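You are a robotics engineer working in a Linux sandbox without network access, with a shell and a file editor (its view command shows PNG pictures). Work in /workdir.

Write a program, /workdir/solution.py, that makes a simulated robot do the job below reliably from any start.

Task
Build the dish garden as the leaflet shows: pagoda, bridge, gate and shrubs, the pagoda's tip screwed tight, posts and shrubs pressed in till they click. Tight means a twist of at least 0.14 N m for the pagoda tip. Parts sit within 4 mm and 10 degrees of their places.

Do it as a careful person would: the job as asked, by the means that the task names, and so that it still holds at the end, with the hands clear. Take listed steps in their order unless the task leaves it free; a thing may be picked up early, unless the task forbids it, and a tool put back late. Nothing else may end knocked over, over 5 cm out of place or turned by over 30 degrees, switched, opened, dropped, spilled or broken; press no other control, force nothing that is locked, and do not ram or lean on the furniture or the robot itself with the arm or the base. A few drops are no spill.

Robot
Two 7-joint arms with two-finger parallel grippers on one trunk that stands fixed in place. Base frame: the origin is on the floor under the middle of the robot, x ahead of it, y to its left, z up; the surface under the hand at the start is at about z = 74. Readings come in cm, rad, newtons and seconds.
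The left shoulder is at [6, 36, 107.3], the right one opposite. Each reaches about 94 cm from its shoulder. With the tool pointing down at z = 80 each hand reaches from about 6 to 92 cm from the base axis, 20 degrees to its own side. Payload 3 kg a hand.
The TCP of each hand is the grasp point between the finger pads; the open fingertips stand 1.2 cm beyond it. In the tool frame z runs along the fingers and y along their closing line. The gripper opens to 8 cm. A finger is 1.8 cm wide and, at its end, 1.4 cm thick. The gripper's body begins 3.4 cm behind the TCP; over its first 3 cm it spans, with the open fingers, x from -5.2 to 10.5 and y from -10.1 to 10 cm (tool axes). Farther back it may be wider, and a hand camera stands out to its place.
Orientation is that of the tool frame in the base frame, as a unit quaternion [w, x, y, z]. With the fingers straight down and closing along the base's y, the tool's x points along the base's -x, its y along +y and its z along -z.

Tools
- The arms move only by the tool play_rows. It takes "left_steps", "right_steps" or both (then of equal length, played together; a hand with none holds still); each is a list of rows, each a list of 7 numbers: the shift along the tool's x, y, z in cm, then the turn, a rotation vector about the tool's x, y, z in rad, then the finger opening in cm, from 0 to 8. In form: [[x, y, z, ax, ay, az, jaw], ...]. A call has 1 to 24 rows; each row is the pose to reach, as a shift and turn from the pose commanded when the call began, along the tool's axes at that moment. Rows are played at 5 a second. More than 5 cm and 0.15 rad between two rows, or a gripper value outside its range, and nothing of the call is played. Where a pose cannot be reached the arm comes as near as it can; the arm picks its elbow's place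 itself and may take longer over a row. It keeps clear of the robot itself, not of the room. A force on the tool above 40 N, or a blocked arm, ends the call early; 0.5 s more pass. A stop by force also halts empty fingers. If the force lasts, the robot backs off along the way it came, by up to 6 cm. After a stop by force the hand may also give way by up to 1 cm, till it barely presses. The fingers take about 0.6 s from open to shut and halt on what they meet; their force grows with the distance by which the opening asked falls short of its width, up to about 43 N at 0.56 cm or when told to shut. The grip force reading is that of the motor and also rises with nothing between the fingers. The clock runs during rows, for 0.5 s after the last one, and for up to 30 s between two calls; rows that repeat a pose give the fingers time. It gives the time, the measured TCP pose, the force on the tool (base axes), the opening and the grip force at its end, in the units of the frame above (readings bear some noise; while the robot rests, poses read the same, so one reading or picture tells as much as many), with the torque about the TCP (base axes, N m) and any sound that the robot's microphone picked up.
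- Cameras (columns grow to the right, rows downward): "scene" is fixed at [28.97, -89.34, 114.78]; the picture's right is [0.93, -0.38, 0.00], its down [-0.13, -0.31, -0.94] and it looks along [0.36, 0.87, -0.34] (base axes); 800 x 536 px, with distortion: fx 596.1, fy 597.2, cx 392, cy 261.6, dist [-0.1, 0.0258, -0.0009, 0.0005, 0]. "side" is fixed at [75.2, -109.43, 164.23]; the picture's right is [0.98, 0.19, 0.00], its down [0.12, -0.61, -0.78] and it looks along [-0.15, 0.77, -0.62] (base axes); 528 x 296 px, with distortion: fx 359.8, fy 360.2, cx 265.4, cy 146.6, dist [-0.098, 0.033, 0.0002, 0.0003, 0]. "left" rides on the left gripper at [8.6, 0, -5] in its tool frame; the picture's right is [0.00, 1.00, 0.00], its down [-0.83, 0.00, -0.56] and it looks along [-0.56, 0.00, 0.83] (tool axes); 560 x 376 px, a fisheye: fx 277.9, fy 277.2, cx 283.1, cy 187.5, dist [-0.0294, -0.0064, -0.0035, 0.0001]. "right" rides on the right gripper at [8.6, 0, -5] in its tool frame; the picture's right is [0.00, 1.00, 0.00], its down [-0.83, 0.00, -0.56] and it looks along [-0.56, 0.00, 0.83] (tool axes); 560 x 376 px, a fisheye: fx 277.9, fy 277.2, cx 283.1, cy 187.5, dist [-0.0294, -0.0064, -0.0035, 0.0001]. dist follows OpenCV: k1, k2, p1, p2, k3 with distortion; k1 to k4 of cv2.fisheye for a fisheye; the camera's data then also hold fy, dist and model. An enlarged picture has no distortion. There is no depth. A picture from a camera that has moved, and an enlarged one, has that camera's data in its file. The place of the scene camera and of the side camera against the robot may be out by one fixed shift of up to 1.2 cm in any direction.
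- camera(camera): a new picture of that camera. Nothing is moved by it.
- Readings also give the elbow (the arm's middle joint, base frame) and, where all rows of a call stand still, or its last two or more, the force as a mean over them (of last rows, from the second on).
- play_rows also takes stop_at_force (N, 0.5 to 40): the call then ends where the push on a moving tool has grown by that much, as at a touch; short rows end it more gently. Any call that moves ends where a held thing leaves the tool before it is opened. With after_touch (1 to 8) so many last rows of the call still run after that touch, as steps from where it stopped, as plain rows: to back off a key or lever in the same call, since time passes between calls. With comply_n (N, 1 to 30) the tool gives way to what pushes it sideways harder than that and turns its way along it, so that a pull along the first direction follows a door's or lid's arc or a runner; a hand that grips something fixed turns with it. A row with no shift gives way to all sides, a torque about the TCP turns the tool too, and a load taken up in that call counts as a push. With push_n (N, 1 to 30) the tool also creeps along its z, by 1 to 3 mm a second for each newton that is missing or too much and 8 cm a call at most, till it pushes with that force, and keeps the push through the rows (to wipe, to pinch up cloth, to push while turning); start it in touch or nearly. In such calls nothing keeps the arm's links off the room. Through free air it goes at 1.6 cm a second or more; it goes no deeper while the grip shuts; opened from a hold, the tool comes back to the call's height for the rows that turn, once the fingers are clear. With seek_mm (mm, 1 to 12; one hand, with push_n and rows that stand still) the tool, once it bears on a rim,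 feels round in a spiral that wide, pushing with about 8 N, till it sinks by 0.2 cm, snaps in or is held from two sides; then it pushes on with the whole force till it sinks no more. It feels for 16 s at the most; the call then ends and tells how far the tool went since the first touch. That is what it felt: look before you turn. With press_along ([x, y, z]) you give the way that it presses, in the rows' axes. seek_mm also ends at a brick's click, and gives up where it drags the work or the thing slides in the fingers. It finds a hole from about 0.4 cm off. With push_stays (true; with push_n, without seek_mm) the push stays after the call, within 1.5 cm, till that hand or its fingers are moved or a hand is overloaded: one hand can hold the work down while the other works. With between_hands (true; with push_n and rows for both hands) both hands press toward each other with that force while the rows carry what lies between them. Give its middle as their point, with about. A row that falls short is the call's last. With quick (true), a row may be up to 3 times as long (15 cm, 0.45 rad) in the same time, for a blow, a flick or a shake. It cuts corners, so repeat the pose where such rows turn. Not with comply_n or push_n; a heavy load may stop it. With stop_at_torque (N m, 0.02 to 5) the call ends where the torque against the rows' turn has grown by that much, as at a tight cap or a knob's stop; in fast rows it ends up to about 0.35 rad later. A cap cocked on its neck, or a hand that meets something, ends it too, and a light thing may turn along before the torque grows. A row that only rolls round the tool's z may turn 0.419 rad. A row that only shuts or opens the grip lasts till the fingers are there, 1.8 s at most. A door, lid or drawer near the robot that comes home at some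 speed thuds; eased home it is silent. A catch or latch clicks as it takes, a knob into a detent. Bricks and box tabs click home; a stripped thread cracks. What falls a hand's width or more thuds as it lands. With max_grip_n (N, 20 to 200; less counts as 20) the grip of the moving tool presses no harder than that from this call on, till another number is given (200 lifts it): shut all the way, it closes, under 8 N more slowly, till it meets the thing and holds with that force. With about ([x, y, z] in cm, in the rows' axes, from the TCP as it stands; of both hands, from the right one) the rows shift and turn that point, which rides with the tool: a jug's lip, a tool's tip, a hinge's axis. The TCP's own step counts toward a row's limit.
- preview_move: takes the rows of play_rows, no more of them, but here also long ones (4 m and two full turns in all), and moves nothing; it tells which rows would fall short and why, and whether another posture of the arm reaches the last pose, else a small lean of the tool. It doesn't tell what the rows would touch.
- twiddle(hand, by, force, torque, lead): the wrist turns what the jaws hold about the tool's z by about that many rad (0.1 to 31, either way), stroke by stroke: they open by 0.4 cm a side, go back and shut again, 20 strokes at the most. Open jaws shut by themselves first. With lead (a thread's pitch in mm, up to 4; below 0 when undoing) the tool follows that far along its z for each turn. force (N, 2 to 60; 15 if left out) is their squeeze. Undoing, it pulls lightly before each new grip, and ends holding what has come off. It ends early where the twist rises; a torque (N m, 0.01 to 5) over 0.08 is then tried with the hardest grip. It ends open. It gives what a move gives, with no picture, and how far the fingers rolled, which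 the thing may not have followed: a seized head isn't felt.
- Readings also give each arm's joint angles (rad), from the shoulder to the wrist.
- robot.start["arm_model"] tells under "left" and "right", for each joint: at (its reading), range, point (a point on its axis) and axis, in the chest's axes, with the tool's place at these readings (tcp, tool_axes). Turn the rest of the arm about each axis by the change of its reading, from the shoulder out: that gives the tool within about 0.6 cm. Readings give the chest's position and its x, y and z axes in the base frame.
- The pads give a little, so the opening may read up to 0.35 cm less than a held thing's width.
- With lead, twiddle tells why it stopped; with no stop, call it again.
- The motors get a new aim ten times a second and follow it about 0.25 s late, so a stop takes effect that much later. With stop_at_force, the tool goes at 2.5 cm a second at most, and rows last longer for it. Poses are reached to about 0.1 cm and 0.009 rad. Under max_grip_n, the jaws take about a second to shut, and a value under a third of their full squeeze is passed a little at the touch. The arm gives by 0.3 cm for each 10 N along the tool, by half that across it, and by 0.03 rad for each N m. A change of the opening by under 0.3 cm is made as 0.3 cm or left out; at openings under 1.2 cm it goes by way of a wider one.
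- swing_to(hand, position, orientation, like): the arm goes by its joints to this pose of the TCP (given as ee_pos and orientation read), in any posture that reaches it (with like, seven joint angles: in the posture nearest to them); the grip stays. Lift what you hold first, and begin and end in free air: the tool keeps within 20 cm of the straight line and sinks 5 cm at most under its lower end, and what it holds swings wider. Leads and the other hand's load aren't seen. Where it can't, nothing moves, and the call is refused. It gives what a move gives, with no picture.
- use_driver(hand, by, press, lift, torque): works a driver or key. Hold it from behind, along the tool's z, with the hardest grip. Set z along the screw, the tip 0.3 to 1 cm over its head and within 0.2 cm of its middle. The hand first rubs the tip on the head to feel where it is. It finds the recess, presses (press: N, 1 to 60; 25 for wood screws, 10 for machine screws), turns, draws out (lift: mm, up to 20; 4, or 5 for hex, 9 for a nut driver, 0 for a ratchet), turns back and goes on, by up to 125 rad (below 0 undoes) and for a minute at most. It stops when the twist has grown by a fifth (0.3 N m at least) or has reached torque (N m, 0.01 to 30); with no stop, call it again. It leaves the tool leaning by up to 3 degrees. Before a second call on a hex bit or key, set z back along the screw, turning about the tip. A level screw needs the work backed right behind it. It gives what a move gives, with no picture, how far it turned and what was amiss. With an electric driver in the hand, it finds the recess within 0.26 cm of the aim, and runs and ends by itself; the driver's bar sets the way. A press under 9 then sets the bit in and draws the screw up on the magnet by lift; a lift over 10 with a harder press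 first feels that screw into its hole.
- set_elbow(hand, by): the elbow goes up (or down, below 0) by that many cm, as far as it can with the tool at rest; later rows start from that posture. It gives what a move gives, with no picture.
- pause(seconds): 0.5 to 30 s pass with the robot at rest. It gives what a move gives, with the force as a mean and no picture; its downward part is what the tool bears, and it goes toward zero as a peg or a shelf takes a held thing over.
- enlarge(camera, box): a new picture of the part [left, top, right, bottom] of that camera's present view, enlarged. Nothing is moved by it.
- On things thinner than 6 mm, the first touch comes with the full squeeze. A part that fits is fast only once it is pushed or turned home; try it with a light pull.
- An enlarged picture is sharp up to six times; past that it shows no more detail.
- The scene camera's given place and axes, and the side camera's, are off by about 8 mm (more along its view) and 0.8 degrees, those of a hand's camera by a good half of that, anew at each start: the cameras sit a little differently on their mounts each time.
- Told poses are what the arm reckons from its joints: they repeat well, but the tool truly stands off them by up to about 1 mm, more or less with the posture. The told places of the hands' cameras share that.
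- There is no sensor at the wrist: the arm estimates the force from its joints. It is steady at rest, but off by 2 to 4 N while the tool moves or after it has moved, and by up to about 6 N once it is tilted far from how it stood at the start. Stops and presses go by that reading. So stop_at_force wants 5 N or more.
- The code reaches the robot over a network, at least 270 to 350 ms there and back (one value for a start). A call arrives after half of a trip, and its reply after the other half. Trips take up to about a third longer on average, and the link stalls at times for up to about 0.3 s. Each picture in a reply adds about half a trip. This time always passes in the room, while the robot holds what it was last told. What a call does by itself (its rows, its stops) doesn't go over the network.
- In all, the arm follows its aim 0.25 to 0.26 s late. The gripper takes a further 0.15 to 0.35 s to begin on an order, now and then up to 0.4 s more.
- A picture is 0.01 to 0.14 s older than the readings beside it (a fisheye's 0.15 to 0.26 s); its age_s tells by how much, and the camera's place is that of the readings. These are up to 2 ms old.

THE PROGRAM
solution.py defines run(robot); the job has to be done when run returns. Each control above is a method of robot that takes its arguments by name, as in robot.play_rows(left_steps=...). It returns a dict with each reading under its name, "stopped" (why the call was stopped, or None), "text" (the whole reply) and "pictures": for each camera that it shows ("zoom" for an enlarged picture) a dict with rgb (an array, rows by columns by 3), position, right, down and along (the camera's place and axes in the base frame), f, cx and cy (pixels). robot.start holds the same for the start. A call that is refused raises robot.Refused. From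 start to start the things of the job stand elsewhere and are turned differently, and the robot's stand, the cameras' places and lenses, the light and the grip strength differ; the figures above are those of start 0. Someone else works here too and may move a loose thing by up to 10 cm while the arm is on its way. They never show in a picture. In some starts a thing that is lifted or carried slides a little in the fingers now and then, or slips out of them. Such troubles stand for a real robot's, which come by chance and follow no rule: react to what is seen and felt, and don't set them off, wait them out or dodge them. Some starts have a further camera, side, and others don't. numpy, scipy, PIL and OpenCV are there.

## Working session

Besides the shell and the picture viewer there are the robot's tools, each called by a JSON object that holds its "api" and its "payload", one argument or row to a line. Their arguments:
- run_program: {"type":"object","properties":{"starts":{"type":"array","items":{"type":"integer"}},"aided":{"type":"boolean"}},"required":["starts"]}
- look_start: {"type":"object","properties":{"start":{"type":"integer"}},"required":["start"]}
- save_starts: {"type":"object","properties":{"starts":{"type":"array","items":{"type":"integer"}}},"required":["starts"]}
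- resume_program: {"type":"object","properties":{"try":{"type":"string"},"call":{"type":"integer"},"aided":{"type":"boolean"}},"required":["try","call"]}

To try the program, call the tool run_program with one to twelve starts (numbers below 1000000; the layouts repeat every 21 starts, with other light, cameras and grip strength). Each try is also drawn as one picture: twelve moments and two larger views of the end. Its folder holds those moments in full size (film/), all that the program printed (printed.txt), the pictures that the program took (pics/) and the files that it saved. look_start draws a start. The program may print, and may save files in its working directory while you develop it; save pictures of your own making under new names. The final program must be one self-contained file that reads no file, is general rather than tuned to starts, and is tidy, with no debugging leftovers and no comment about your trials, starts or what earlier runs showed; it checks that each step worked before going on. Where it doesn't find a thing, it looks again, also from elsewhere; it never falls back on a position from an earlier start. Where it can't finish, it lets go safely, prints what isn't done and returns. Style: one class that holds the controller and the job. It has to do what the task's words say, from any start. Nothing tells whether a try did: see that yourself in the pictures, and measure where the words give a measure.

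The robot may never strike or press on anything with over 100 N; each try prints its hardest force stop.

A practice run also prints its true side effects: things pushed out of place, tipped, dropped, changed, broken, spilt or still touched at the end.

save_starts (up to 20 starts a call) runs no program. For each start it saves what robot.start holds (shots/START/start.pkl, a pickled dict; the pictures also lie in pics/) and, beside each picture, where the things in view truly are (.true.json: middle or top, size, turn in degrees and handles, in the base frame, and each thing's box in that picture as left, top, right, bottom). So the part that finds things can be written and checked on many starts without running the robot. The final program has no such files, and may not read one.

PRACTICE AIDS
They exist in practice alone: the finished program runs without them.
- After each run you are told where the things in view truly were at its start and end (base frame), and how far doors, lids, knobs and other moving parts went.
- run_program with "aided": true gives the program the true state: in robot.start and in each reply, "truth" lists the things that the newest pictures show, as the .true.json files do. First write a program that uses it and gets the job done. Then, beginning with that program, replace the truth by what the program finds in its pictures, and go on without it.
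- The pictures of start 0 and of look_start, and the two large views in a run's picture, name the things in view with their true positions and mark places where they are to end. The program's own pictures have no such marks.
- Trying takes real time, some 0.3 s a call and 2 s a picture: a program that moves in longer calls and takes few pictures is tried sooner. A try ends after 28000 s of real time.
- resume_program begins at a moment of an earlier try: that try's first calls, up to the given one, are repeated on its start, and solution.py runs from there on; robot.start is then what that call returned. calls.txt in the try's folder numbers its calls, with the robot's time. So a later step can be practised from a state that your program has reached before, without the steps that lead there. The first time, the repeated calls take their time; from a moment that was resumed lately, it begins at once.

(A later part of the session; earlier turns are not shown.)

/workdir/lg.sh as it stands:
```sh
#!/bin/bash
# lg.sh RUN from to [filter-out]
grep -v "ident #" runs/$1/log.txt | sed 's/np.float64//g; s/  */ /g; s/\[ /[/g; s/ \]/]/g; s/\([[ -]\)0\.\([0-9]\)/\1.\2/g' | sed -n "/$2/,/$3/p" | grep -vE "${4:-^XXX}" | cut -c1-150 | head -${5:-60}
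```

{"api": "run_program", "payload": {
  "starts": [129,133,135,136,137,139,141,142,144,146],
  "aided": true
}}

```text
start 129: the program ran to its end; ended at 1932 s after 712 calls; force stops 0; side effects: none; picture: runs/048_start129/film.png
truly, at the start (base frame, cm): garden dish middle [60.0, 1.0, 82.4], turned 178.0 degrees; pagoda plinth middle [91.5, -28.4, 75.7], turned -115.0 degrees; large roof middle [82.7, -40.3, 75.0], turned -90.0 degrees; large storey middle [64.4, -14.4, 74.9], turned 123.0 degrees; medium roof middle [73.6, -25.5, 74.9], turned -20.0 degrees; small storey middle [65.7, -26.9, 74.8], turned -104.0 degrees; small roof middle [52.0, -19.4, 74.8], turned -61.0 degrees; bridge railing middle [76.4, 41.1, 78.0], turned -68.0 degrees; bridge railing middle [80.4, 30.9, 78.0], turned -68.0 degrees; bridge deck middle [53.9, -31.0, 75.2], turned 88.0 degrees; gate lintel middle [51.4, 24.6, 74.7], turned -126.0 degrees; pagoda tip middle [73.7, -13.7, 75.1], turned -178.0 degrees; gate post middle [70.4, 37.2, 79.2], turned 112.0 degrees; gate post middle [72.6, 31.6, 79.2], turned 112.0 degrees; green shrub middle [53.1, 37.4, 75.9], turned -67.0 degrees; red shrub middle [71.8, 24.3, 76.3], turned -81.0 degrees
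truly, at the end (base frame, cm): garden dish middle [60.0, 1.0, 82.4], turned 178.0 degrees; pagoda plinth middle [51.4, -2.6, 78.9], turned -2.0 degrees; large roof middle [51.4, -2.7, 81.6], turned 178.0 degrees; large storey middle [51.3, -2.6, 83.6], turned 178.0 degrees; medium roof middle [51.4, -2.6, 85.4], turned -92.0 degrees; small storey middle [51.4, -2.6, 87.2], turned -93.0 degrees; small roof middle [51.3, -2.7, 88.8], turned -93.0 degrees; bridge railing middle [61.1, 6.2, 80.2], turned 178.0 degrees; bridge railing middle [61.1, 2.7, 80.2], turned -2.0 degrees; bridge deck middle [61.1, 4.5, 78.4], turned -2.0 degrees; gate lintel middle [70.2, 4.1, 84.5], turned 178.0 degrees; pagoda tip middle [51.4, -2.7, 91.5], turned 4.0 degrees; gate post middle [70.0, 1.0, 80.5], turned -152.0 degrees; gate post middle [70.3, 7.2, 80.5], turned -137.0 degrees; green shrub middle [49.5, 6.9, 79.1], turned 91.0 degrees; red shrub middle [61.8, -4.9, 79.1], turned -122.0 degrees
Trying again: the plinth slipped out of the fingers.
Trying again: the medium roof slipped out of the fingers.
Trying again: the medium roof needs another grip.
Trying again: the small storey slipped out of the fingers.
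Trying again: the tip slipped out of the fingers.
Trying again: the railing slipped out of the fingers.
Trying again: the railing slipped out of the fingers.
Trying again: the railing slipped out of the fingers.
Trying again: the green shrub slipped out of the fingers.
Trying again: the right hand did not get to its place.
Trying again: the green shrub slipped out of the fingers.
The dish garden is built.
END t 1932.1 calls 712 real 2660

start 133: the program ran to its end; ended at 1481 s after 561 calls; force stops 0; side effects: none; picture: runs/048_start133/film.png
truly, at the start (base frame, cm): garden dish middle [73.2, 4.5, 82.4], turned -91.0 degrees; pagoda plinth middle [49.4, -13.6, 75.7], turned -172.0 degrees; large roof middle [50.5, -31.1, 75.0], turned 62.0 degrees; large storey middle [63.6, -29.7, 74.9], turned -72.0 degrees; medium roof middle [71.5, -17.0, 74.9], turned -129.0 degrees; small storey middle [81.3, -13.7, 74.8], turned -176.0 degrees; small roof middle [57.7, -40.4, 74.8], turned 35.0 degrees; bridge railing middle [74.5, 38.0, 78.0], turned -90.0 degrees; bridge railing middle [74.5, 27.0, 78.0], turned -90.0 degrees; bridge deck middle [51.8, -3.3, 75.2], turned -66.0 degrees; gate lintel middle [55.6, 17.5, 74.7], turned 84.0 degrees; pagoda tip middle [55.4, 7.4, 75.1], turned 175.0 degrees; gate post middle [67.5, 36.5, 79.2], turned 90.0 degrees; gate post middle [67.5, 30.5, 79.2], turned 90.0 degrees; green shrub middle [76.0, 51.0, 75.9], turned 76.0 degrees; red shrub middle [86.7, 39.2, 76.3], turned 91.0 degrees
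truly, at the end (base frame, cm): garden dish middle [73.2, 4.5, 82.4], turned -91.0 degrees; pagoda plinth middle [77.0, -4.1, 78.9], turned 89.0 degrees; large roof middle [77.0, -4.1, 81.6], turned -2.0 degrees; large storey middle [77.0, -4.1, 83.6], turned 179.0 degrees; medium roof middle [77.0, -4.1, 85.4], turned 179.0 degrees; small storey middle [77.0, -4.1, 87.2], turned 178.0 degrees; small roof middle [77.0, -4.1, 88.8], turned 179.0 degrees; bridge railing middle [68.0, 5.7, 80.2], turned -91.0 degrees; bridge railing middle [71.5, 5.6, 80.2], turned 88.0 degrees; bridge deck middle [69.7, 5.7, 78.4], turned -92.0 degrees; gate lintel middle [70.0, 14.6, 84.5], turned 89.0 degrees; pagoda tip middle [77.0, -4.1, 91.5], turned 108.0 degrees; gate post middle [73.1, 14.5, 80.5], turned -137.0 degrees; gate post middle [66.9, 14.7, 80.5], turned -76.0 degrees; green shrub middle [79.5, 14.3, 79.1], turned 13.0 degrees; red shrub middle [79.1, 6.3, 79.1], turned -88.0 degrees
Trying again: the green shrub slipped out of the fingers.
Trying again: the post slipped out of the fingers.
Trying again: the post needs another grip.
Trying again: the lintel slipped out of the fingers.
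Trying again: the lintel slipped out of the fingers.
The dish garden is built.
END t 1481.0 calls 561 real 2095

start 135: the program ran to its end; ended at 2081 s after 762 calls; force stops 0; side effects: none; picture: runs/048_start135/film.png
truly, at the start (base frame, cm): garden dish middle [70.7, 1.7, 82.4], turned -95.0 degrees; pagoda plinth middle [78.6, -21.7, 75.7], turned -64.0 degrees; large roof middle [48.0, -9.9, 75.0], turned 174.0 degrees; large storey middle [64.8, -35.6, 74.9], turned 41.0 degrees; medium roof middle [54.7, -21.4, 74.9], turned -58.0 degrees; small storey middle [57.8, -30.6, 74.8], turned 175.0 degrees; small roof middle [75.4, -43.2, 74.8], turned -41.0 degrees; bridge railing middle [79.0, 38.0, 78.0], turned -90.0 degrees; bridge railing middle [79.0, 27.0, 78.0], turned -90.0 degrees; bridge deck middle [45.0, 3.2, 75.2], turned -6.0 degrees; gate lintel middle [54.1, 15.7, 74.7], turned 18.0 degrees; pagoda tip middle [64.0, -19.4, 75.1], turned -88.0 degrees; gate post middle [72.0, 36.5, 79.2], turned 90.0 degrees; gate post middle [72.0, 30.5, 79.2], turned 90.0 degrees; green shrub middle [83.8, 49.5, 75.9], turned -122.0 degrees; red shrub middle [91.6, 31.4, 75.9], turned -177.0 degrees
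truly, at the end (base frame, cm): garden dish middle [70.7, 1.6, 82.4], turned -95.0 degrees; pagoda plinth middle [73.9, -7.2, 78.9], turned 175.0 degrees; large roof middle [73.9, -7.2, 81.6], turned 85.0 degrees; large storey middle [73.9, -7.2, 83.6], turned -95.0 degrees; medium roof middle [73.9, -7.2, 85.4], turned 174.0 degrees; small storey middle [73.9, -7.2, 87.2], turned -96.0 degrees; small roof middle [73.9, -7.2, 88.8], turned -6.0 degrees; bridge railing middle [68.9, 2.8, 80.2], turned -95.0 degrees; bridge railing middle [65.5, 3.1, 80.2], turned -95.0 degrees; bridge deck middle [67.2, 3.0, 78.4], turned -95.0 degrees; gate lintel middle [68.3, 11.9, 84.5], turned -95.0 degrees; pagoda tip middle [73.9, -7.2, 91.5], turned -80.0 degrees; gate post middle [65.1, 12.2, 80.5], turned -155.0 degrees; gate post middle [71.3, 11.6, 80.5], turned 71.0 degrees; green shrub middle [64.2, -8.6, 79.1], turned 42.0 degrees; red shrub middle [76.7, 3.1, 79.1], turned -21.0 degrees
Trying again: the medium roof slipped out of the fingers.
Trying again: the small roof slipped out of the fingers.
Trying again: the deck slipped out of the fingers.
Trying again: the railing slipped out of the fingers.
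Trying again: the railing may not lie as it was put down.
Trying again: the railing slipped out of the fingers.
Trying again: the green shrub slipped out of the fingers.
Trying again: the green shrub slipped out of the fingers.
Trying again: the green shrub slipped out of the fingers.
Trying again: the lintel slipped out of the fingers.
The dish garden is built.
END t 2081.1 calls 762 real 2842

start 136: the program ran to its end; ended at 1845 s after 691 calls; force stops 0; side effects: none; picture: runs/048_start136/film.png
truly, at the start (base frame, cm): garden dish middle [72.5, -2.6, 82.4], turned -91.0 degrees; pagoda plinth middle [51.0, -4.9, 75.7], turned -46.0 degrees; large roof middle [48.6, -20.8, 75.0], turned 98.0 degrees; large storey middle [64.8, -52.9, 74.9], turned 139.0 degrees; medium roof middle [75.6, -43.9, 74.9], turned 49.0 degrees; small storey middle [67.3, -26.3, 74.8], turned -19.0 degrees; small roof middle [57.3, -32.0, 74.8], turned 86.0 degrees; bridge railing middle [74.5, 33.0, 78.0], turned -90.0 degrees; bridge railing middle [74.5, 22.0, 78.0], turned -90.0 degrees; bridge deck middle [44.5, 7.2, 75.2], turned -27.0 degrees; gate lintel middle [57.5, 24.1, 74.7], turned 3.0 degrees; pagoda tip middle [70.7, -21.6, 75.1], turned -164.0 degrees; gate post middle [67.5, 31.5, 79.2], turned 90.0 degrees; gate post middle [67.5, 25.5, 79.2], turned 90.0 degrees; green shrub middle [94.6, 42.2, 75.9], turned 178.0 degrees; red shrub middle [91.1, 24.0, 75.9], turned -13.0 degrees
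truly, at the end (base frame, cm): garden dish middle [72.5, -2.6, 82.4], turned -91.0 degrees; pagoda plinth middle [76.2, -11.2, 78.9], turned 179.0 degrees; large roof middle [76.3, -11.2, 81.6], turned -1.0 degrees; large storey middle [76.3, -11.2, 83.6], turned 89.0 degrees; medium roof middle [76.3, -11.2, 85.4], turned 88.0 degrees; small storey middle [76.3, -11.2, 87.2], turned 88.0 degrees; small roof middle [76.3, -11.2, 88.8], turned -92.0 degrees; bridge railing middle [67.2, -1.5, 80.2], turned 89.0 degrees; bridge railing middle [70.7, -1.6, 80.2], turned 89.0 degrees; bridge deck middle [69.0, -1.6, 78.4], turned -91.0 degrees; gate lintel middle [69.3, 7.5, 84.5], turned 88.0 degrees; pagoda tip middle [76.3, -11.2, 91.5], turned 110.0 degrees; gate post middle [72.3, 7.4, 80.5], turned 150.0 degrees; gate post middle [66.1, 7.5, 80.5], turned 168.0 degrees; green shrub middle [66.7, -13.3, 79.1], turned 118.0 degrees; red shrub middle [78.3, -0.8, 79.1], turned -1.0 degrees
Trying again: the large storey slipped out of the fingers.
Trying again: the tip slipped out of the fingers.
Trying again: the tip slipped out of the fingers.
Trying again: the tip slipped out of the fingers.
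Trying again: the deck slipped out of the fingers.
Trying again: the railing slipped out of the fingers.
Trying again: the green shrub needs another grip.
Trying again: the green shrub slipped out of the fingers.
Trying again: the post slipped out of the fingers.
Trying again: the lintel slipped out of the fingers.
Trying again: the lintel slipped out of the fingers.
The dish garden is built.
END t 1844.5 calls 691 real 2517

start 137: the program ran to its end; ended at 1480 s after 536 calls; force stops 0; side effects: garden rail1 is still touched; picture: runs/048_start137/film.png
truly, at the start (base frame, cm): garden dish middle [76.4, -1.1, 82.4], turned 98.0 degrees; pagoda plinth middle [54.9, -43.4, 75.7], turned -153.0 degrees; large roof middle [83.6, -23.9, 75.0], turned -177.0 degrees; large storey middle [80.0, -33.1, 74.9], turned -90.0 degrees; medium roof middle [71.7, -22.4, 74.9], turned -129.0 degrees; small storey middle [64.8, -21.8, 74.8], turned 8.0 degrees; small roof middle [90.1, -34.8, 74.8], turned 37.0 degrees; bridge railing middle [87.8, 33.6, 78.0], turned -91.0 degrees; bridge railing middle [87.7, 22.6, 78.0], turned -91.0 degrees; bridge deck middle [51.7, -22.9, 75.2], turned -130.0 degrees; gate lintel middle [50.1, -10.9, 74.7], turned -42.0 degrees; pagoda tip middle [59.7, -5.0, 75.1], turned -139.0 degrees; gate post middle [80.8, 32.1, 79.2], turned 89.0 degrees; gate post middle [80.7, 26.1, 79.2], turned 89.0 degrees; green shrub middle [83.4, 39.5, 76.3], turned 170.0 degrees; red shrub middle [70.0, 33.7, 75.9], turned 169.0 degrees
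truly, at the end (base frame, cm): garden dish middle [76.3, -1.1, 82.4], turned 98.0 degrees; pagoda plinth middle [71.2, 6.7, 78.9], turned 98.0 degrees; large roof middle [71.2, 6.7, 81.6], turned -82.0 degrees; large storey middle [71.2, 6.7, 83.6], turned -82.0 degrees; medium roof middle [71.2, 6.8, 85.4], turned -172.0 degrees; small storey middle [71.2, 6.7, 87.2], turned -172.0 degrees; small roof middle [71.2, 6.7, 88.8], turned 98.0 degrees; bridge railing middle [78.3, -2.4, 82.5], turned -82.0 degrees; bridge railing middle [87.7, 22.6, 78.0], turned -91.0 degrees; bridge deck middle [80.0, -2.0, 78.4], turned 97.0 degrees; gate lintel middle [50.1, -10.9, 74.7], turned -42.0 degrees; pagoda tip middle [71.2, 6.7, 91.5], turned 78.0 degrees; gate post middle [80.8, 32.1, 79.2], turned 89.0 degrees; gate post middle [80.7, 26.1, 79.2], turned 89.0 degrees; green shrub middle [83.4, 39.5, 76.3], turned 170.0 degrees; red shrub middle [70.0, 33.7, 75.9], turned 169.0 degrees
Trying again: the large roof slipped out of the fingers.
Trying again: the small storey slipped out of the fingers.
Trying again: the tip slipped out of the fingers.
Trying again: the deck is no longer where it was.
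Trying again: the deck slipped out of the fingers.
Trying again: the deck needs another grip.
Trying again: the place for the railing does not show where it was.
Trying again: the place for the railing does not show where it was.
Trying again: the place for the railing does not show where it was.
Trying again: the place for the railing does not show where it was.
Trying again: the place for the railing does not show where it was.
Trying again: the place for the railing does not show where it was.
Trying again: the right hand did not get to its place.
Trying again: the right hand did not get to its place.
Trying again: the place for the railing does not show where it was.
Trying again: the right hand did not get to its place.
Trying again: the right hand did not get to its place.
Trying again: the right hand did not get to its place.
Trying again: the right hand did not get to its place.
Trying again: the right hand did not get to its place.
Trying again: the right hand did not get to its place.
Trace debug abort at deck
END t 1479.8 calls 536 real 2351

start 139: the program ran to its end; ended at 2348 s after 795 calls; force stops 1, the hardest at 51 N; side effects: none; picture: runs/048_start139/film.png
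truly, at the start (base frame, cm): garden dish middle [65.7, -5.7, 82.4], turned -91.0 degrees; pagoda plinth middle [82.1, -33.1, 75.7], turned -20.0 degrees; large roof middle [75.5, -51.9, 75.0], turned -88.0 degrees; large storey middle [69.7, -26.8, 74.9], turned 21.0 degrees; medium roof middle [54.4, -34.7, 74.9], turned 26.0 degrees; small storey middle [64.5, -25.3, 74.8], turned -180.0 degrees; small roof middle [70.7, -35.7, 74.8], turned -81.0 degrees; bridge railing middle [73.9, 42.7, 78.0], turned -91.0 degrees; bridge railing middle [73.7, 31.7, 78.0], turned -91.0 degrees; bridge deck middle [48.1, -15.8, 75.2], turned -132.0 degrees; gate lintel middle [49.9, 20.6, 74.7], turned -55.0 degrees; pagoda tip middle [87.4, -23.1, 75.1], turned 174.0 degrees; gate post middle [66.8, 41.3, 79.2], turned 89.0 degrees; gate post middle [66.7, 35.3, 79.2], turned 89.0 degrees; green shrub middle [62.3, 47.3, 76.1], turned -76.0 degrees; red shrub middle [88.9, 33.7, 75.9], turned -1.0 degrees
truly, at the end (base frame, cm): garden dish middle [65.7, -5.7, 82.4], turned -91.0 degrees; pagoda plinth middle [69.5, -14.2, 78.9], turned 180.0 degrees; large roof middle [69.6, -14.3, 81.6], turned 89.0 degrees; large storey middle [69.6, -14.2, 83.6], turned 179.0 degrees; medium roof middle [69.6, -14.2, 85.4], turned 89.0 degrees; small storey middle [69.5, -14.3, 87.2], turned -91.0 degrees; small roof middle [69.6, -14.2, 88.8], turned -91.0 degrees; bridge railing middle [63.9, -4.7, 80.2], turned -91.0 degrees; bridge railing middle [60.4, -4.8, 80.2], turned -91.0 degrees; bridge deck middle [62.1, -4.7, 78.4], turned 89.0 degrees; gate lintel middle [62.3, 4.3, 84.5], turned -91.0 degrees; pagoda tip middle [69.6, -14.3, 91.5], turned 51.0 degrees; gate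 post middle [59.2, 4.4, 80.5], turned 34.0 degrees; gate post middle [65.4, 4.3, 80.5], turned 29.0 degrees; green shrub middle [71.8, 4.2, 79.1], turned 77.0 degrees; red shrub middle [71.5, -3.8, 79.1], turned -31.0 degrees
Trying again: the plinth slipped out of the fingers.
Trying again: the large roof slipped out of the fingers.
Trying again: the medium roof slipped out of the fingers.
Trying again: the tip slipped out of the fingers.
Trying again: the railing slipped out of the fingers.
Trying again: the railing slipped out of the fingers.
Trying again: the railing was not caught.
Trying again: the railing slipped out of the fingers.
Trying again: the red shrub slipped out of the fingers.
Trying again: the green shrub slipped out of the fingers.
Trying again: the green shrub slipped out of the fingers.
Trying again: the post slipped out of the fingers.
Trying again: the post slipped out of the fingers.
The dish garden is built.
END t 2348.2 calls 795 real 3188

start 141: the program ran to its end; ended at 1677 s after 589 calls; force stops 0; side effects: none; picture: runs/048_start141/film.png
truly, at the start (base frame, cm): garden dish middle [72.6, -5.4, 82.4], turned -94.0 degrees; pagoda plinth middle [76.0, -43.7, 75.7], turned -91.0 degrees; large roof middle [46.4, -31.4, 75.0], turned -153.0 degrees; large storey middle [54.3, -38.6, 74.9], turned -58.0 degrees; medium roof middle [78.0, -33.6, 74.9], turned 89.0 degrees; small storey middle [57.5, -44.1, 74.8], turned 68.0 degrees; small roof middle [86.0, -36.8, 74.8], turned 149.0 degrees; bridge railing middle [74.5, 28.0, 78.0], turned -90.0 degrees; bridge railing middle [74.5, 17.0, 78.0], turned -90.0 degrees; bridge deck middle [50.1, 10.6, 75.2], turned 168.0 degrees; gate lintel middle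 [55.0, 21.1, 74.7], turned -132.0 degrees; pagoda tip middle [65.7, -27.5, 75.1], turned 89.0 degrees; gate post middle [67.5, 26.5, 79.2], turned 90.0 degrees; gate post middle [67.5, 20.5, 79.2], turned 90.0 degrees; green shrub middle [92.9, 32.8, 75.9], turned 15.0 degrees; red shrub middle [59.3, 30.6, 75.9], turned 48.0 degrees
truly, at the end (base frame, cm): garden dish middle [72.6, -5.4, 82.4], turned -94.0 degrees; pagoda plinth middle [76.0, -14.1, 78.9], turned -95.0 degrees; large roof middle [76.0, -14.2, 81.6], turned 87.0 degrees; large storey middle [76.0, -14.2, 83.6], turned 176.0 degrees; medium roof middle [76.0, -14.2, 85.4], turned 85.0 degrees; small storey middle [76.0, -14.1, 87.2], turned 176.0 degrees; small roof middle [76.0, -14.1, 88.8], turned -94.0 degrees; bridge railing middle [67.4, -4.0, 80.2], turned -94.0 degrees; bridge railing middle [70.8, -4.3, 80.2], turned 86.0 degrees; bridge deck middle [69.1, -4.2, 78.4], turned 86.0 degrees; gate lintel middle [69.7, 4.9, 84.5], turned -94.0 degrees; pagoda tip middle [76.0, -14.2, 91.5], turned -144.0 degrees; gate post middle [72.9, 4.6, 80.5], turned -109.0 degrees; gate post middle [66.7, 5.0, 80.5], turned -44.0 degrees; green shrub middle [79.3, 4.1, 79.1], turned -133.0 degrees; red shrub middle [78.5, -3.8, 79.1], turned 67.0 degrees
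Trying again: the large roof slipped out of the fingers.
Trying again: the medium roof slipped out of the fingers.
Trying again: the tip slipped out of the fingers.
Trying again: the deck slipped out of the fingers.
Trying again: the deck did not follow the fingers.
Trying again: the green shrub slipped out of the fingers.
Trying again: the post slipped out of the fingers.
The dish garden is built.
END t 1677.3 calls 589 real 2467

start 142: the program ran to its end; ended at 1873 s after 665 calls; force stops 1, the hardest at 40 N; side effects: none; picture: runs/048_start142/film.png
truly, at the start (base frame, cm): garden dish middle [72.2, 7.8, 82.4], turned -87.0 degrees; pagoda plinth middle [67.8, -23.4, 75.7], turned -118.0 degrees; large roof middle [84.1, -24.0, 75.0], turned 179.0 degrees; large storey middle [54.0, -23.0, 74.9], turned -32.0 degrees; medium roof middle [59.5, -15.0, 74.9], turned -175.0 degrees; small storey middle [64.7, -38.7, 74.8], turned -155.0 degrees; small roof middle [67.3, -16.2, 74.8], turned -79.0 degrees; bridge railing middle [75.2, 45.3, 78.0], turned -90.0 degrees; bridge railing middle [75.3, 34.3, 78.0], turned -90.0 degrees; bridge deck middle [45.5, 7.6, 75.2], turned -104.0 degrees; gate lintel middle [50.1, 31.5, 74.7], turned -40.0 degrees; pagoda tip middle [79.7, -12.4, 75.1], turned 120.0 degrees; gate post middle [68.2, 43.8, 79.2], turned 90.0 degrees; gate post middle [68.3, 37.8, 79.2], turned 90.0 degrees; green shrub middle [94.5, 33.5, 75.9], turned 26.0 degrees; red shrub middle [58.9, 53.3, 75.9], turned -150.0 degrees
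truly, at the end (base frame, cm): garden dish middle [72.2, 7.8, 82.4], turned -87.0 degrees; pagoda plinth middle [76.6, -0.5, 78.9], turned -177.0 degrees; large roof middle [76.6, -0.5, 81.6], turned -178.0 degrees; large storey middle [76.7, -0.5, 83.6], turned -88.0 degrees; medium roof middle [76.6, -0.5, 85.4], turned -177.0 degrees; small storey middle [76.6, -0.5, 87.2], turned 93.0 degrees; small roof middle [76.7, -0.5, 88.8], turned 3.0 degrees; bridge railing middle [70.4, 8.7, 80.2], turned -87.0 degrees; bridge railing middle [66.9, 8.6, 80.2], turned -87.0 degrees; bridge deck middle [68.6, 8.6, 78.4], turned -87.0 degrees; gate lintel middle [68.3, 17.6, 84.5], turned -87.0 degrees; pagoda tip middle [76.6, -0.5, 91.5], turned -35.0 degrees; gate post middle [65.1, 17.5, 80.5], turned 13.0 degrees; gate post middle [71.3, 17.8, 80.5], turned -73.0 degrees; green shrub middle [67.2, -3.2, 79.1], turned -177.0 degrees; red shrub middle [77.9, 10.1, 79.1], turned -12.0 degrees
Trying again: the large storey is no longer where it was.
Trying again: the small roof slipped out of the fingers.
Trying again: the tip needs another grip.
Trying again: the railing slipped out of the fingers.
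Trying again: the railing slipped out of the fingers.
Trying again: the post slipped out of the fingers.
Trying again: the post slipped out of the fingers.
Trying again: the lintel slipped out of the fingers.
The dish garden is built.
END t 1872.5 calls 665 real 2653

start 144: the program ran to its end; ended at 1739 s after 637 calls; force stops 0; side effects: none; picture: runs/048_start144/film.png
truly, at the start (base frame, cm): garden dish middle [71.4, 4.0, 82.4], turned -88.0 degrees; pagoda plinth middle [74.6, -43.5, 75.7], turned -97.0 degrees; large roof middle [83.7, -28.0, 75.0], turned 173.0 degrees; large storey middle [62.0, -15.8, 74.9], turned -101.0 degrees; medium roof middle [69.8, -30.7, 74.9], turned -11.0 degrees; small storey middle [44.5, -13.6, 74.8], turned -23.0 degrees; small roof middle [61.5, -23.2, 74.8], turned 155.0 degrees; bridge railing middle [74.5, 38.0, 78.0], turned -90.0 degrees; bridge railing middle [74.5, 27.0, 78.0], turned -90.0 degrees; bridge deck middle [52.5, 1.9, 75.2], turned 180.0 degrees; gate lintel middle [89.5, 32.0, 74.7], turned -163.0 degrees; pagoda tip middle [75.9, -20.7, 75.1], turned -30.0 degrees; gate post middle [67.5, 36.5, 79.2], turned 90.0 degrees; gate post middle [67.5, 30.5, 79.2], turned 90.0 degrees; green shrub middle [91.6, 44.1, 75.9], turned -12.0 degrees; red shrub middle [55.4, 44.0, 75.9], turned -64.0 degrees
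truly, at the end (base frame, cm): garden dish middle [71.4, 4.0, 82.4], turned -88.0 degrees; pagoda plinth middle [75.7, -4.4, 78.9], turned 91.0 degrees; large roof middle [75.8, -4.3, 81.6], turned -178.0 degrees; large storey middle [75.7, -4.3, 83.6], turned 92.0 degrees; medium roof middle [75.7, -4.3, 85.4], turned -178.0 degrees; small storey middle [75.7, -4.3, 87.2], turned -178.0 degrees; small roof middle [75.7, -4.3, 88.8], turned 1.0 degrees; bridge railing middle [69.6, 4.9, 80.2], turned -88.0 degrees; bridge railing middle [66.2, 4.8, 80.2], turned -88.0 degrees; bridge deck middle [67.9, 4.9, 78.4], turned 92.0 degrees; gate lintel middle [67.6, 13.9, 84.5], turned 92.0 degrees; pagoda tip middle [75.7, -4.3, 91.5], turned 104.0 degrees; gate post middle [64.5, 13.8, 80.5], turned 37.0 degrees; gate post middle [70.7, 14.0, 80.5], turned -38.0 degrees; green shrub middle [66.3, -6.9, 79.1], turned 105.0 degrees; red shrub middle [77.2, 6.2, 79.1], turned 60.0 degrees
Trying again: the medium roof slipped out of the fingers.
Trying again: the deck slipped out of the fingers.
Trying again: the railing slipped out of the fingers.
Trying again: the red shrub slipped out of the fingers.
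Trying again: the lintel slipped out of the fingers.
Trying again: the lintel slipped out of the fingers.
The dish garden is built.
END t 1738.8 calls 637 real 2559

start 146: the program ran to its end; ended at 1802 s after 652 calls; force stops 0; side effects: none; picture: runs/048_start146/film.png
truly, at the start (base frame, cm): garden dish middle [71.6, 2.7, 82.4], turned -89.0 degrees; pagoda plinth middle [71.6, -27.2, 75.7], turned 100.0 degrees; large roof middle [48.9, -27.9, 75.0], turned -113.0 degrees; large storey middle [54.1, -20.3, 74.9], turned -113.0 degrees; medium roof middle [49.1, -11.1, 74.9], turned -126.0 degrees; small storey middle [92.0, -36.0, 74.8], turned -38.0 degrees; small roof middle [79.3, -35.6, 74.8], turned 74.0 degrees; bridge railing middle [64.3, 41.4, 78.0], turned -93.0 degrees; bridge railing middle [63.7, 30.5, 78.0], turned -93.0 degrees; bridge deck middle [50.6, 2.3, 75.2], turned -102.0 degrees; gate lintel middle [41.3, 7.2, 74.7], turned -42.0 degrees; pagoda tip middle [57.1, -7.9, 75.1], turned 110.0 degrees; gate post middle [57.2, 40.3, 79.2], turned 87.0 degrees; gate post middle [56.9, 34.3, 79.2], turned 87.0 degrees; green shrub middle [78.8, 38.8, 75.9], turned -76.0 degrees; red shrub middle [90.0, 31.0, 75.9], turned 0.0 degrees
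truly, at the end (base frame, cm): garden dish middle [71.6, 2.7, 82.4], turned -90.0 degrees; pagoda plinth middle [75.6, -5.8, 78.9], turned 90.0 degrees; large roof middle [75.6, -5.8, 81.6], turned -180.0 degrees; large storey middle [75.6, -5.8, 83.6], turned 90.0 degrees; medium roof middle [75.7, -5.7, 85.4], turned 90.0 degrees; small storey middle [75.7, -5.7, 87.2], turned 0.0 degrees; small roof middle [75.6, -5.8, 88.8], turned -90.0 degrees; bridge railing middle [69.9, 3.7, 80.2], turned -89.0 degrees; bridge railing middle [66.4, 3.6, 80.2], turned -89.0 degrees; bridge deck middle [68.1, 3.7, 78.4], turned -89.0 degrees; gate lintel middle [68.0, 12.6, 84.5], turned -89.0 degrees; pagoda tip middle [75.6, -5.8, 91.5], turned 111.0 degrees; gate post middle [64.9, 12.6, 80.5], turned -12.0 degrees; gate post middle [71.1, 12.7, 80.5], turned -104.0 degrees; green shrub middle [66.2, -8.2, 79.1], turned 12.0 degrees; red shrub middle [77.4, 4.7, 79.1], turned -14.0 degrees
Trying again: the plinth slipped out of the fingers.
Trying again: the small storey slipped out of the fingers.
Trying again: the railing slipped out of the fingers.
Trying again: the railing slipped out of the fingers.
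Trying again: the green shrub slipped out of the fingers.
Trying again: the post slipped out of the fingers.
Trying again: the post slipped out of the fingers.
The dish garden is built.
END t 1801.4 calls 652 real 2477
```

```bash
cd /workdir; ./lg.sh 048_start137 "needs another grip" "END" "withdraw" 62 | cut -c1-130
```

```text
Trying again: the deck needs another grip.
== #315 t833 deck plan 5.86 left w5.0 0/14 hand over 66/90 [50.29 .52 99.35] 17.4s
 confirm #319 deck .85 d [.04 -.07 -0.] .7
 TRUTH #322 bridge deck [68.1 -9.8 78.9] 167.0 6
 TRUTH #323 bridge deck [68.1 -9.7 82.8] 167.0 6
 held #324 True l .36 w 5.01 d(tool) [.06 .01 .08] [.04 1.6 -.02]
 plan 5.27 left w5.0 -0/13 hand over 60/90 [50.63 .76 98.97] 3.9s
 TRUTH #325 bridge deck [53.9 -1.6 97.9] 143.0 58
 held #329 True l .24 r .15 w 5.0 d(tool) [-.06 .06 .29] [.05 1.12 -.01]
 held #335 False r .08 w 5.0 d(tool) [0. 0. 0.] [0. 0. 0.]
 plan .17 right w5.0 62/-90 seat -42/83 .0s
 TRUTH #337 bridge deck [68.3 -2. 93.6] 146.0 128
 TRUTH #338 bridge deck [79.9 -1.8 80.6] 97.0 167
 reg r .40 [-.01 .06 .03] | l .59 [-.04 .01 -.01] ang 61
 held #340 True r .21 l .19 w 5.0 d(tool) [.03 .1 -.09] [-.11 .92 .12]
 lower left .17 [.06 -.05] calls 3 F [.5 -.9 3.3]
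 TRUTH #348 bridge deck [79.9 -1.9 78.4] 97.0 173
 reg r .48 [-0. .04 -.02] | l .61 [-.03 -.01 -.01] ang 58
 check #351 True ev .20 fill .95 .89 [-.07 .07 -.03] 3.2
== #351 t966 railing plan 4.47 left w0.5 0/-89 seat -0/83 2.5s
== #351 t966 railing plan 4.45 left w0.5 15/91 seat 15/83 3.6s
 confirm #355 railing .99 d [.06 .05 0.] .1
 TRUTH #358 bridge railing [87.6 33.6 78.] -90.0 7
 TRUTH #359 bridge railing [87.6 33.6 82.] -90.0 7
 held #360 True l .69 w .5 d(tool) [.29 -.01 -.17] [-.03 1.46 -.04]
 plan .98 left w0.5 15/90 seat 17/83 .1s
 TRUTH #361 bridge railing [78.1 -2.1 83.1] -83.0 1
 reg l .20 [.03 -.19 .21] | r .01 [.03 -0. .02] ang 119
 held #363 True l .65 w .5 d(tool) [.2 -.03 -.08] [-.03 -.63 -.02]
 lower left 1.57 [.03 .04] calls 2 F [.6 -.9 -.5]
 reg l .17 [.05 -.19 .23] | r .01 [.03 0. .03] ang 117
Trying again: the place for the railing does not show where it was.
 reg r .41 [-.01 -.01 .01] | l .29 [.01 -.02 -.01] ang 98
 check #374 True ev .17 fill .80 .53 [.01 -.27 .21] 6.1
 plan .91 left w0.5 15/83 seat 16/82 .0s
 reg l .20 [-.03 -.09 .09] | r .05 [-.05 .08 .05] ang 118
 held #377 True l .68 w .5 d(tool) [.13 .05 .01] [.04 1.34 0.]
 lower left 1.43 [-.08 -.04] calls 2 F [1.5 -.4 -1.1]
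 reg l .18 [-.02 -.1 .11] | r .01 [-.06 .09 .07] ang 118
Trying again: the place for the railing does not show where it was.
 reg r .40 [-.01 -.01 .01] | l .24 [-.01 0. -0.] ang 98
 check #388 False ev .15 fill .88 .52 [-.01 .05 .61] 13.0
 TRUTH #389 bridge railing [43.5 45.4 108.7] .0 15
 TRUTH #391 bridge railing [82.6 13.1 88.8] -100.0 15
 reg r .41 [-.04 .06 -.06] | l .57 [-.01 .01 0.] ang 81
 check #393 False ev .15 fill .97 .93 [.04 -.13 .19] 5.2
 TRUTH #395 bridge railing [77.2 14. 100.9] -80.0 7
 reg r .40 [-.01 .02 -0.] | l .57 [-.02 -.04 .04] ang 86
 check #397 True ev .21 fill .91 .95 [-.07 .09 .18] 2.2
 plan .97 left w0.5 8/80 seat 17/83 .0s
 TRUTH #399 bridge railing [78.3 -2.4 83.2] -83.0 2
 reg l .19 [-.02 -0. -.01] | r .03 [.03 -.01 .01] ang 119
 held #401 True l .67 w .5 d(tool) [-.03 -.04 -.27] [-.03 -.51 -.02]
 lower left 1.66 [.02 -.03] calls 2 F [1.9 0. -1.4]
 reg l .17 [.03 -.2 .25] | r -.00 [.04 -.01 .02] ang 119
Trying again: the place for the railing does not show where it was.
 reg r .39 [-0. 0. .03] | l .30 [-.01 0. -.03] ang 99
 check #412 False ev .14 fill .87 .50 [.01 .07 .61] 13.0
 TRUTH #413 bridge railing [43.2 45.4 108.4] .0 15
 TRUTH #415 bridge railing [82.8 13.1 88.8] -100.0 15
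 reg r .41 [-.03 .06 -.05] | l .56 [-.01 .01 .02] ang 81
 check #417 False ev .14 fill .97 .93 [.04 -.13 .2] 5.2
```

```bash
cd /workdir && for s in 139 142; do echo "-- $s"; grep -B7 -A5 "passed its limit" runs/048_start$s/log.txt | grep -v "ident #" | sed 's/np.float64//g; s/  */ /g' | cut -c1-130; done
```

```text
-- 139
 TRUTH #516 red shrub [62. 8.9 78.6] -39.0 48
 held #518 False l -0.03 w 4.44 d(tool) [0. 0. 0.] [0. 0. 0.]
 plan 4.54 left w4.4 -38/-31 rest 32/120 [40.44 -0.97 76.72] ROUGH 2.5s
 TRUTH #519 red shrub [46.3 0.7 80.8] -135.0 70
 TRUTH #520 red shrub [40.9 -1.9 80.4] -169.0 88
 TRUTH #521 red shrub [40.8 -1.9 77.1] -169.0 88
 TRUTH #523 red shrub [40.5 -1.8 75.9] -169.0 90
 #523 l [40.22 -0.74 76.73] F [3.3 0.9 2.9] w 6.44 | the force on the tool passed its limit at 51 N ( | 
 confirm #525 red shrub 0.42 d [ 0.16 0.74 -0. ] 5.6
 reident red shrub 0.94 [40.57 -1.62 75.89] tilt 90
== #525 t1550 red shrub plan 5.28 right w4.5 -15/-102 rest -15/-0 [39.23 3. 75.89] 3.7s
 withdraw left 1
 confirm #528 red shrub 0.95 d [-0.19 -0.22 -0. ] 0.7
-- 142
 held #591 True r 0.45 l 0.46 w 1.34 d(tool) [0.02 0.11 0.16] [ 0.06 -0.01 0.23]
 lower left 0.09 [0.03 0.02] calls 2 F [ 2.1 -2.3 -0.1]
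 press False calls 5 [ 0.06 -0.11 -0.02]
 TRUTH #603 gate post [65.1 17.5 80.6] 14.0 0
 reg r 0.51 [0.03 0.1 0.06] | l 0.69 [ 0.1 -0.08 0.02] ang 41
 check #606 True ev 0.47 fill 0.87 0.94 [-0.03 -0.03 0.09] 0.1
 lower left 0.13 [-0.05 -0.03] calls 2 F [-1.2 0.9 -0.1]
 #617 l [65.42 17.34 86.11] F [-2.3 -0.6 -0.9] w 1.0 | the force on the tool passed its limit at 40 N ( | snap
 press True calls 3 [ 0.28 -0.04 -0.19]
 reg l 0.61 [-0.05 -0.06 0.01] | r 0.62 [0.06 0.1 0.02] ang 42
 check #620 True ev 0.45 fill 0.98 0.95 [-0.01 0.01 -0.01] 0.1
 reg l 0.37 [-0.06 -0.07 0.02] | r 0.65 [0.05 0.09 0.03] ang 56
 check #622 True ev 0.48 fill 0.99 0.95 [-0.02 -0.01 -0.02] 0.1
```

```bash
cd /workdir && ls && wc -l p[0-9]_*.py && ls runs | tail -20 && ls runs/048_start137 | head -100
```

```text
ba.py
ba2.py
build.py
dev.py
dishviews.pkl
e1.py
e10.py
e11.py
e2.py
e3.py
e4.py
e5.py
e6.py
e7.py
e8.py
e9.py
eye0.pkl
fake.py
lg.sh
lib0.py
log.txt
m1.py
m2.py
m3.py
m4.py
mkres.py
mont.py
o1.txt
o2.txt
off.py
old
ortho.py
p1_geometry.py
p2_shapes.py
p3_vision.py
p4_arm.py
p5_kinds.py
p6_finder.py
p7_job.py
pics
pr.sh
runs
shots
sk.py
solution.py
start0
sub.py
t1.py
t10.py
t11.py
t12.py
t13.py
t14.py
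t15.py
t16.py
t17.py
t18.py
t19.py
t2.py
t20.py
t21.py
t22.py
t23.py
t24.py
t25.py
t26.py
t27.py
t28.py
t3.py
t30.py
t31.py
t32.py
t33.py
t34.py
t35.py
t36.py
t37.py
t38.py
t39.py
t4.py
t41.py
t42.py
t43.py
t44.py
t45.py
t46.py
t47.py
t48.py
t49.py
t5.py
t50.py
t6.py
t7.py
t8.py
t9.py
t_clear.py
text.txt
tr.py
tx.sh
v
why.py
x_a.py
x_b.py
x_const.py
x_core.py
x_drop.py
x_g.py
x_h.py
x_kin.py
x_log.py
x_res.py
x_survey.py
zk.py
   103 p1_geometry.py
   155 p2_shapes.py
   238 p3_vision.py
   181 p4_arm.py
   243 p5_kinds.py
   244 p6_finder.py
  1016 p7_job.py
  2180 total
040_start93
040_start94
040_start98
041_start85
042_start84
043_start89
044_start93
045_start84
046_start89
047_start93
048_start129
048_start133
048_start135
048_start136
048_start137
048_start139
048_start141
048_start142
048_start144
048_start146
calls.txt
film
film.png
k0025_cal.pk
k0027_conf.pk
k0028_conf.pk
k0029_conf.pk
k0030_conf.pk
k0033_id.pk
k0034_id.pk
k0035_id.pk
k0036_id.pk
k0037_id.pk
k0038_id.pk
k0039_id.pk
k0040_id.pk
k0041_id.pk
k0042_id.pk
k0043_id.pk
k0044_id.pk
k0045_id.pk
k0048_id.pk
k0049_id.pk
k0050_id.pk
k0051_id.pk
k0052_id.pk
k0053_id.pk
k0056_id.pk
k0057_id.pk
k0058_id.pk
k0061_id.pk
k0062_id.pk
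k0065_conf.pk
k0070_held.pk
k0074_held.pk
k0086_check.pk
k0089_conf.pk
k0094_held.pk
k0101_conf.pk
k0103_conf.pk
k0108_held.pk
k0113_id.pk
k0115_conf.pk
k0120_held.pk
k0124_held.pk
k0136_check.pk
k0138_conf.pk
k0143_held.pk
k0147_held.pk
k0158_check.pk
k0160_conf.pk
k0165_held.pk
k0168_held.pk
k0179_check.pk
k0182_conf.pk
k0187_held.pk
k0193_id.pk
k0195_conf.pk
k0200_held.pk
k0204_held.pk
k0212_check.pk
k0215_conf.pk
k0220_held.pk
k0223_held.pk
k0234_check.pk
k0238_conf.pk
k0243_held.pk
k0249_id.pk
k0252_conf.pk
k0257_held.pk
k0261_held.pk
k0265_held.pk
k0271_held.pk
k0280_check.pk
k0294_check.pk
k0297_conf.pk
k0300_id.pk
k0302_conf.pk
k0307_held.pk
k0313_id.pk
k0315_conf.pk
k0319_conf.pk
k0324_held.pk
k0329_held.pk
k0335_held.pk
k0340_held.pk
k0351_check.pk
k0355_conf.pk
k0360_held.pk
k0363_held.pk
k0374_check.pk
k0377_held.pk
k0388_check.pk
k0393_check.pk
k0397_check.pk
k0401_held.pk
k0412_check.pk
k0417_check.pk
k0421_check.pk
k0425_held.pk
```

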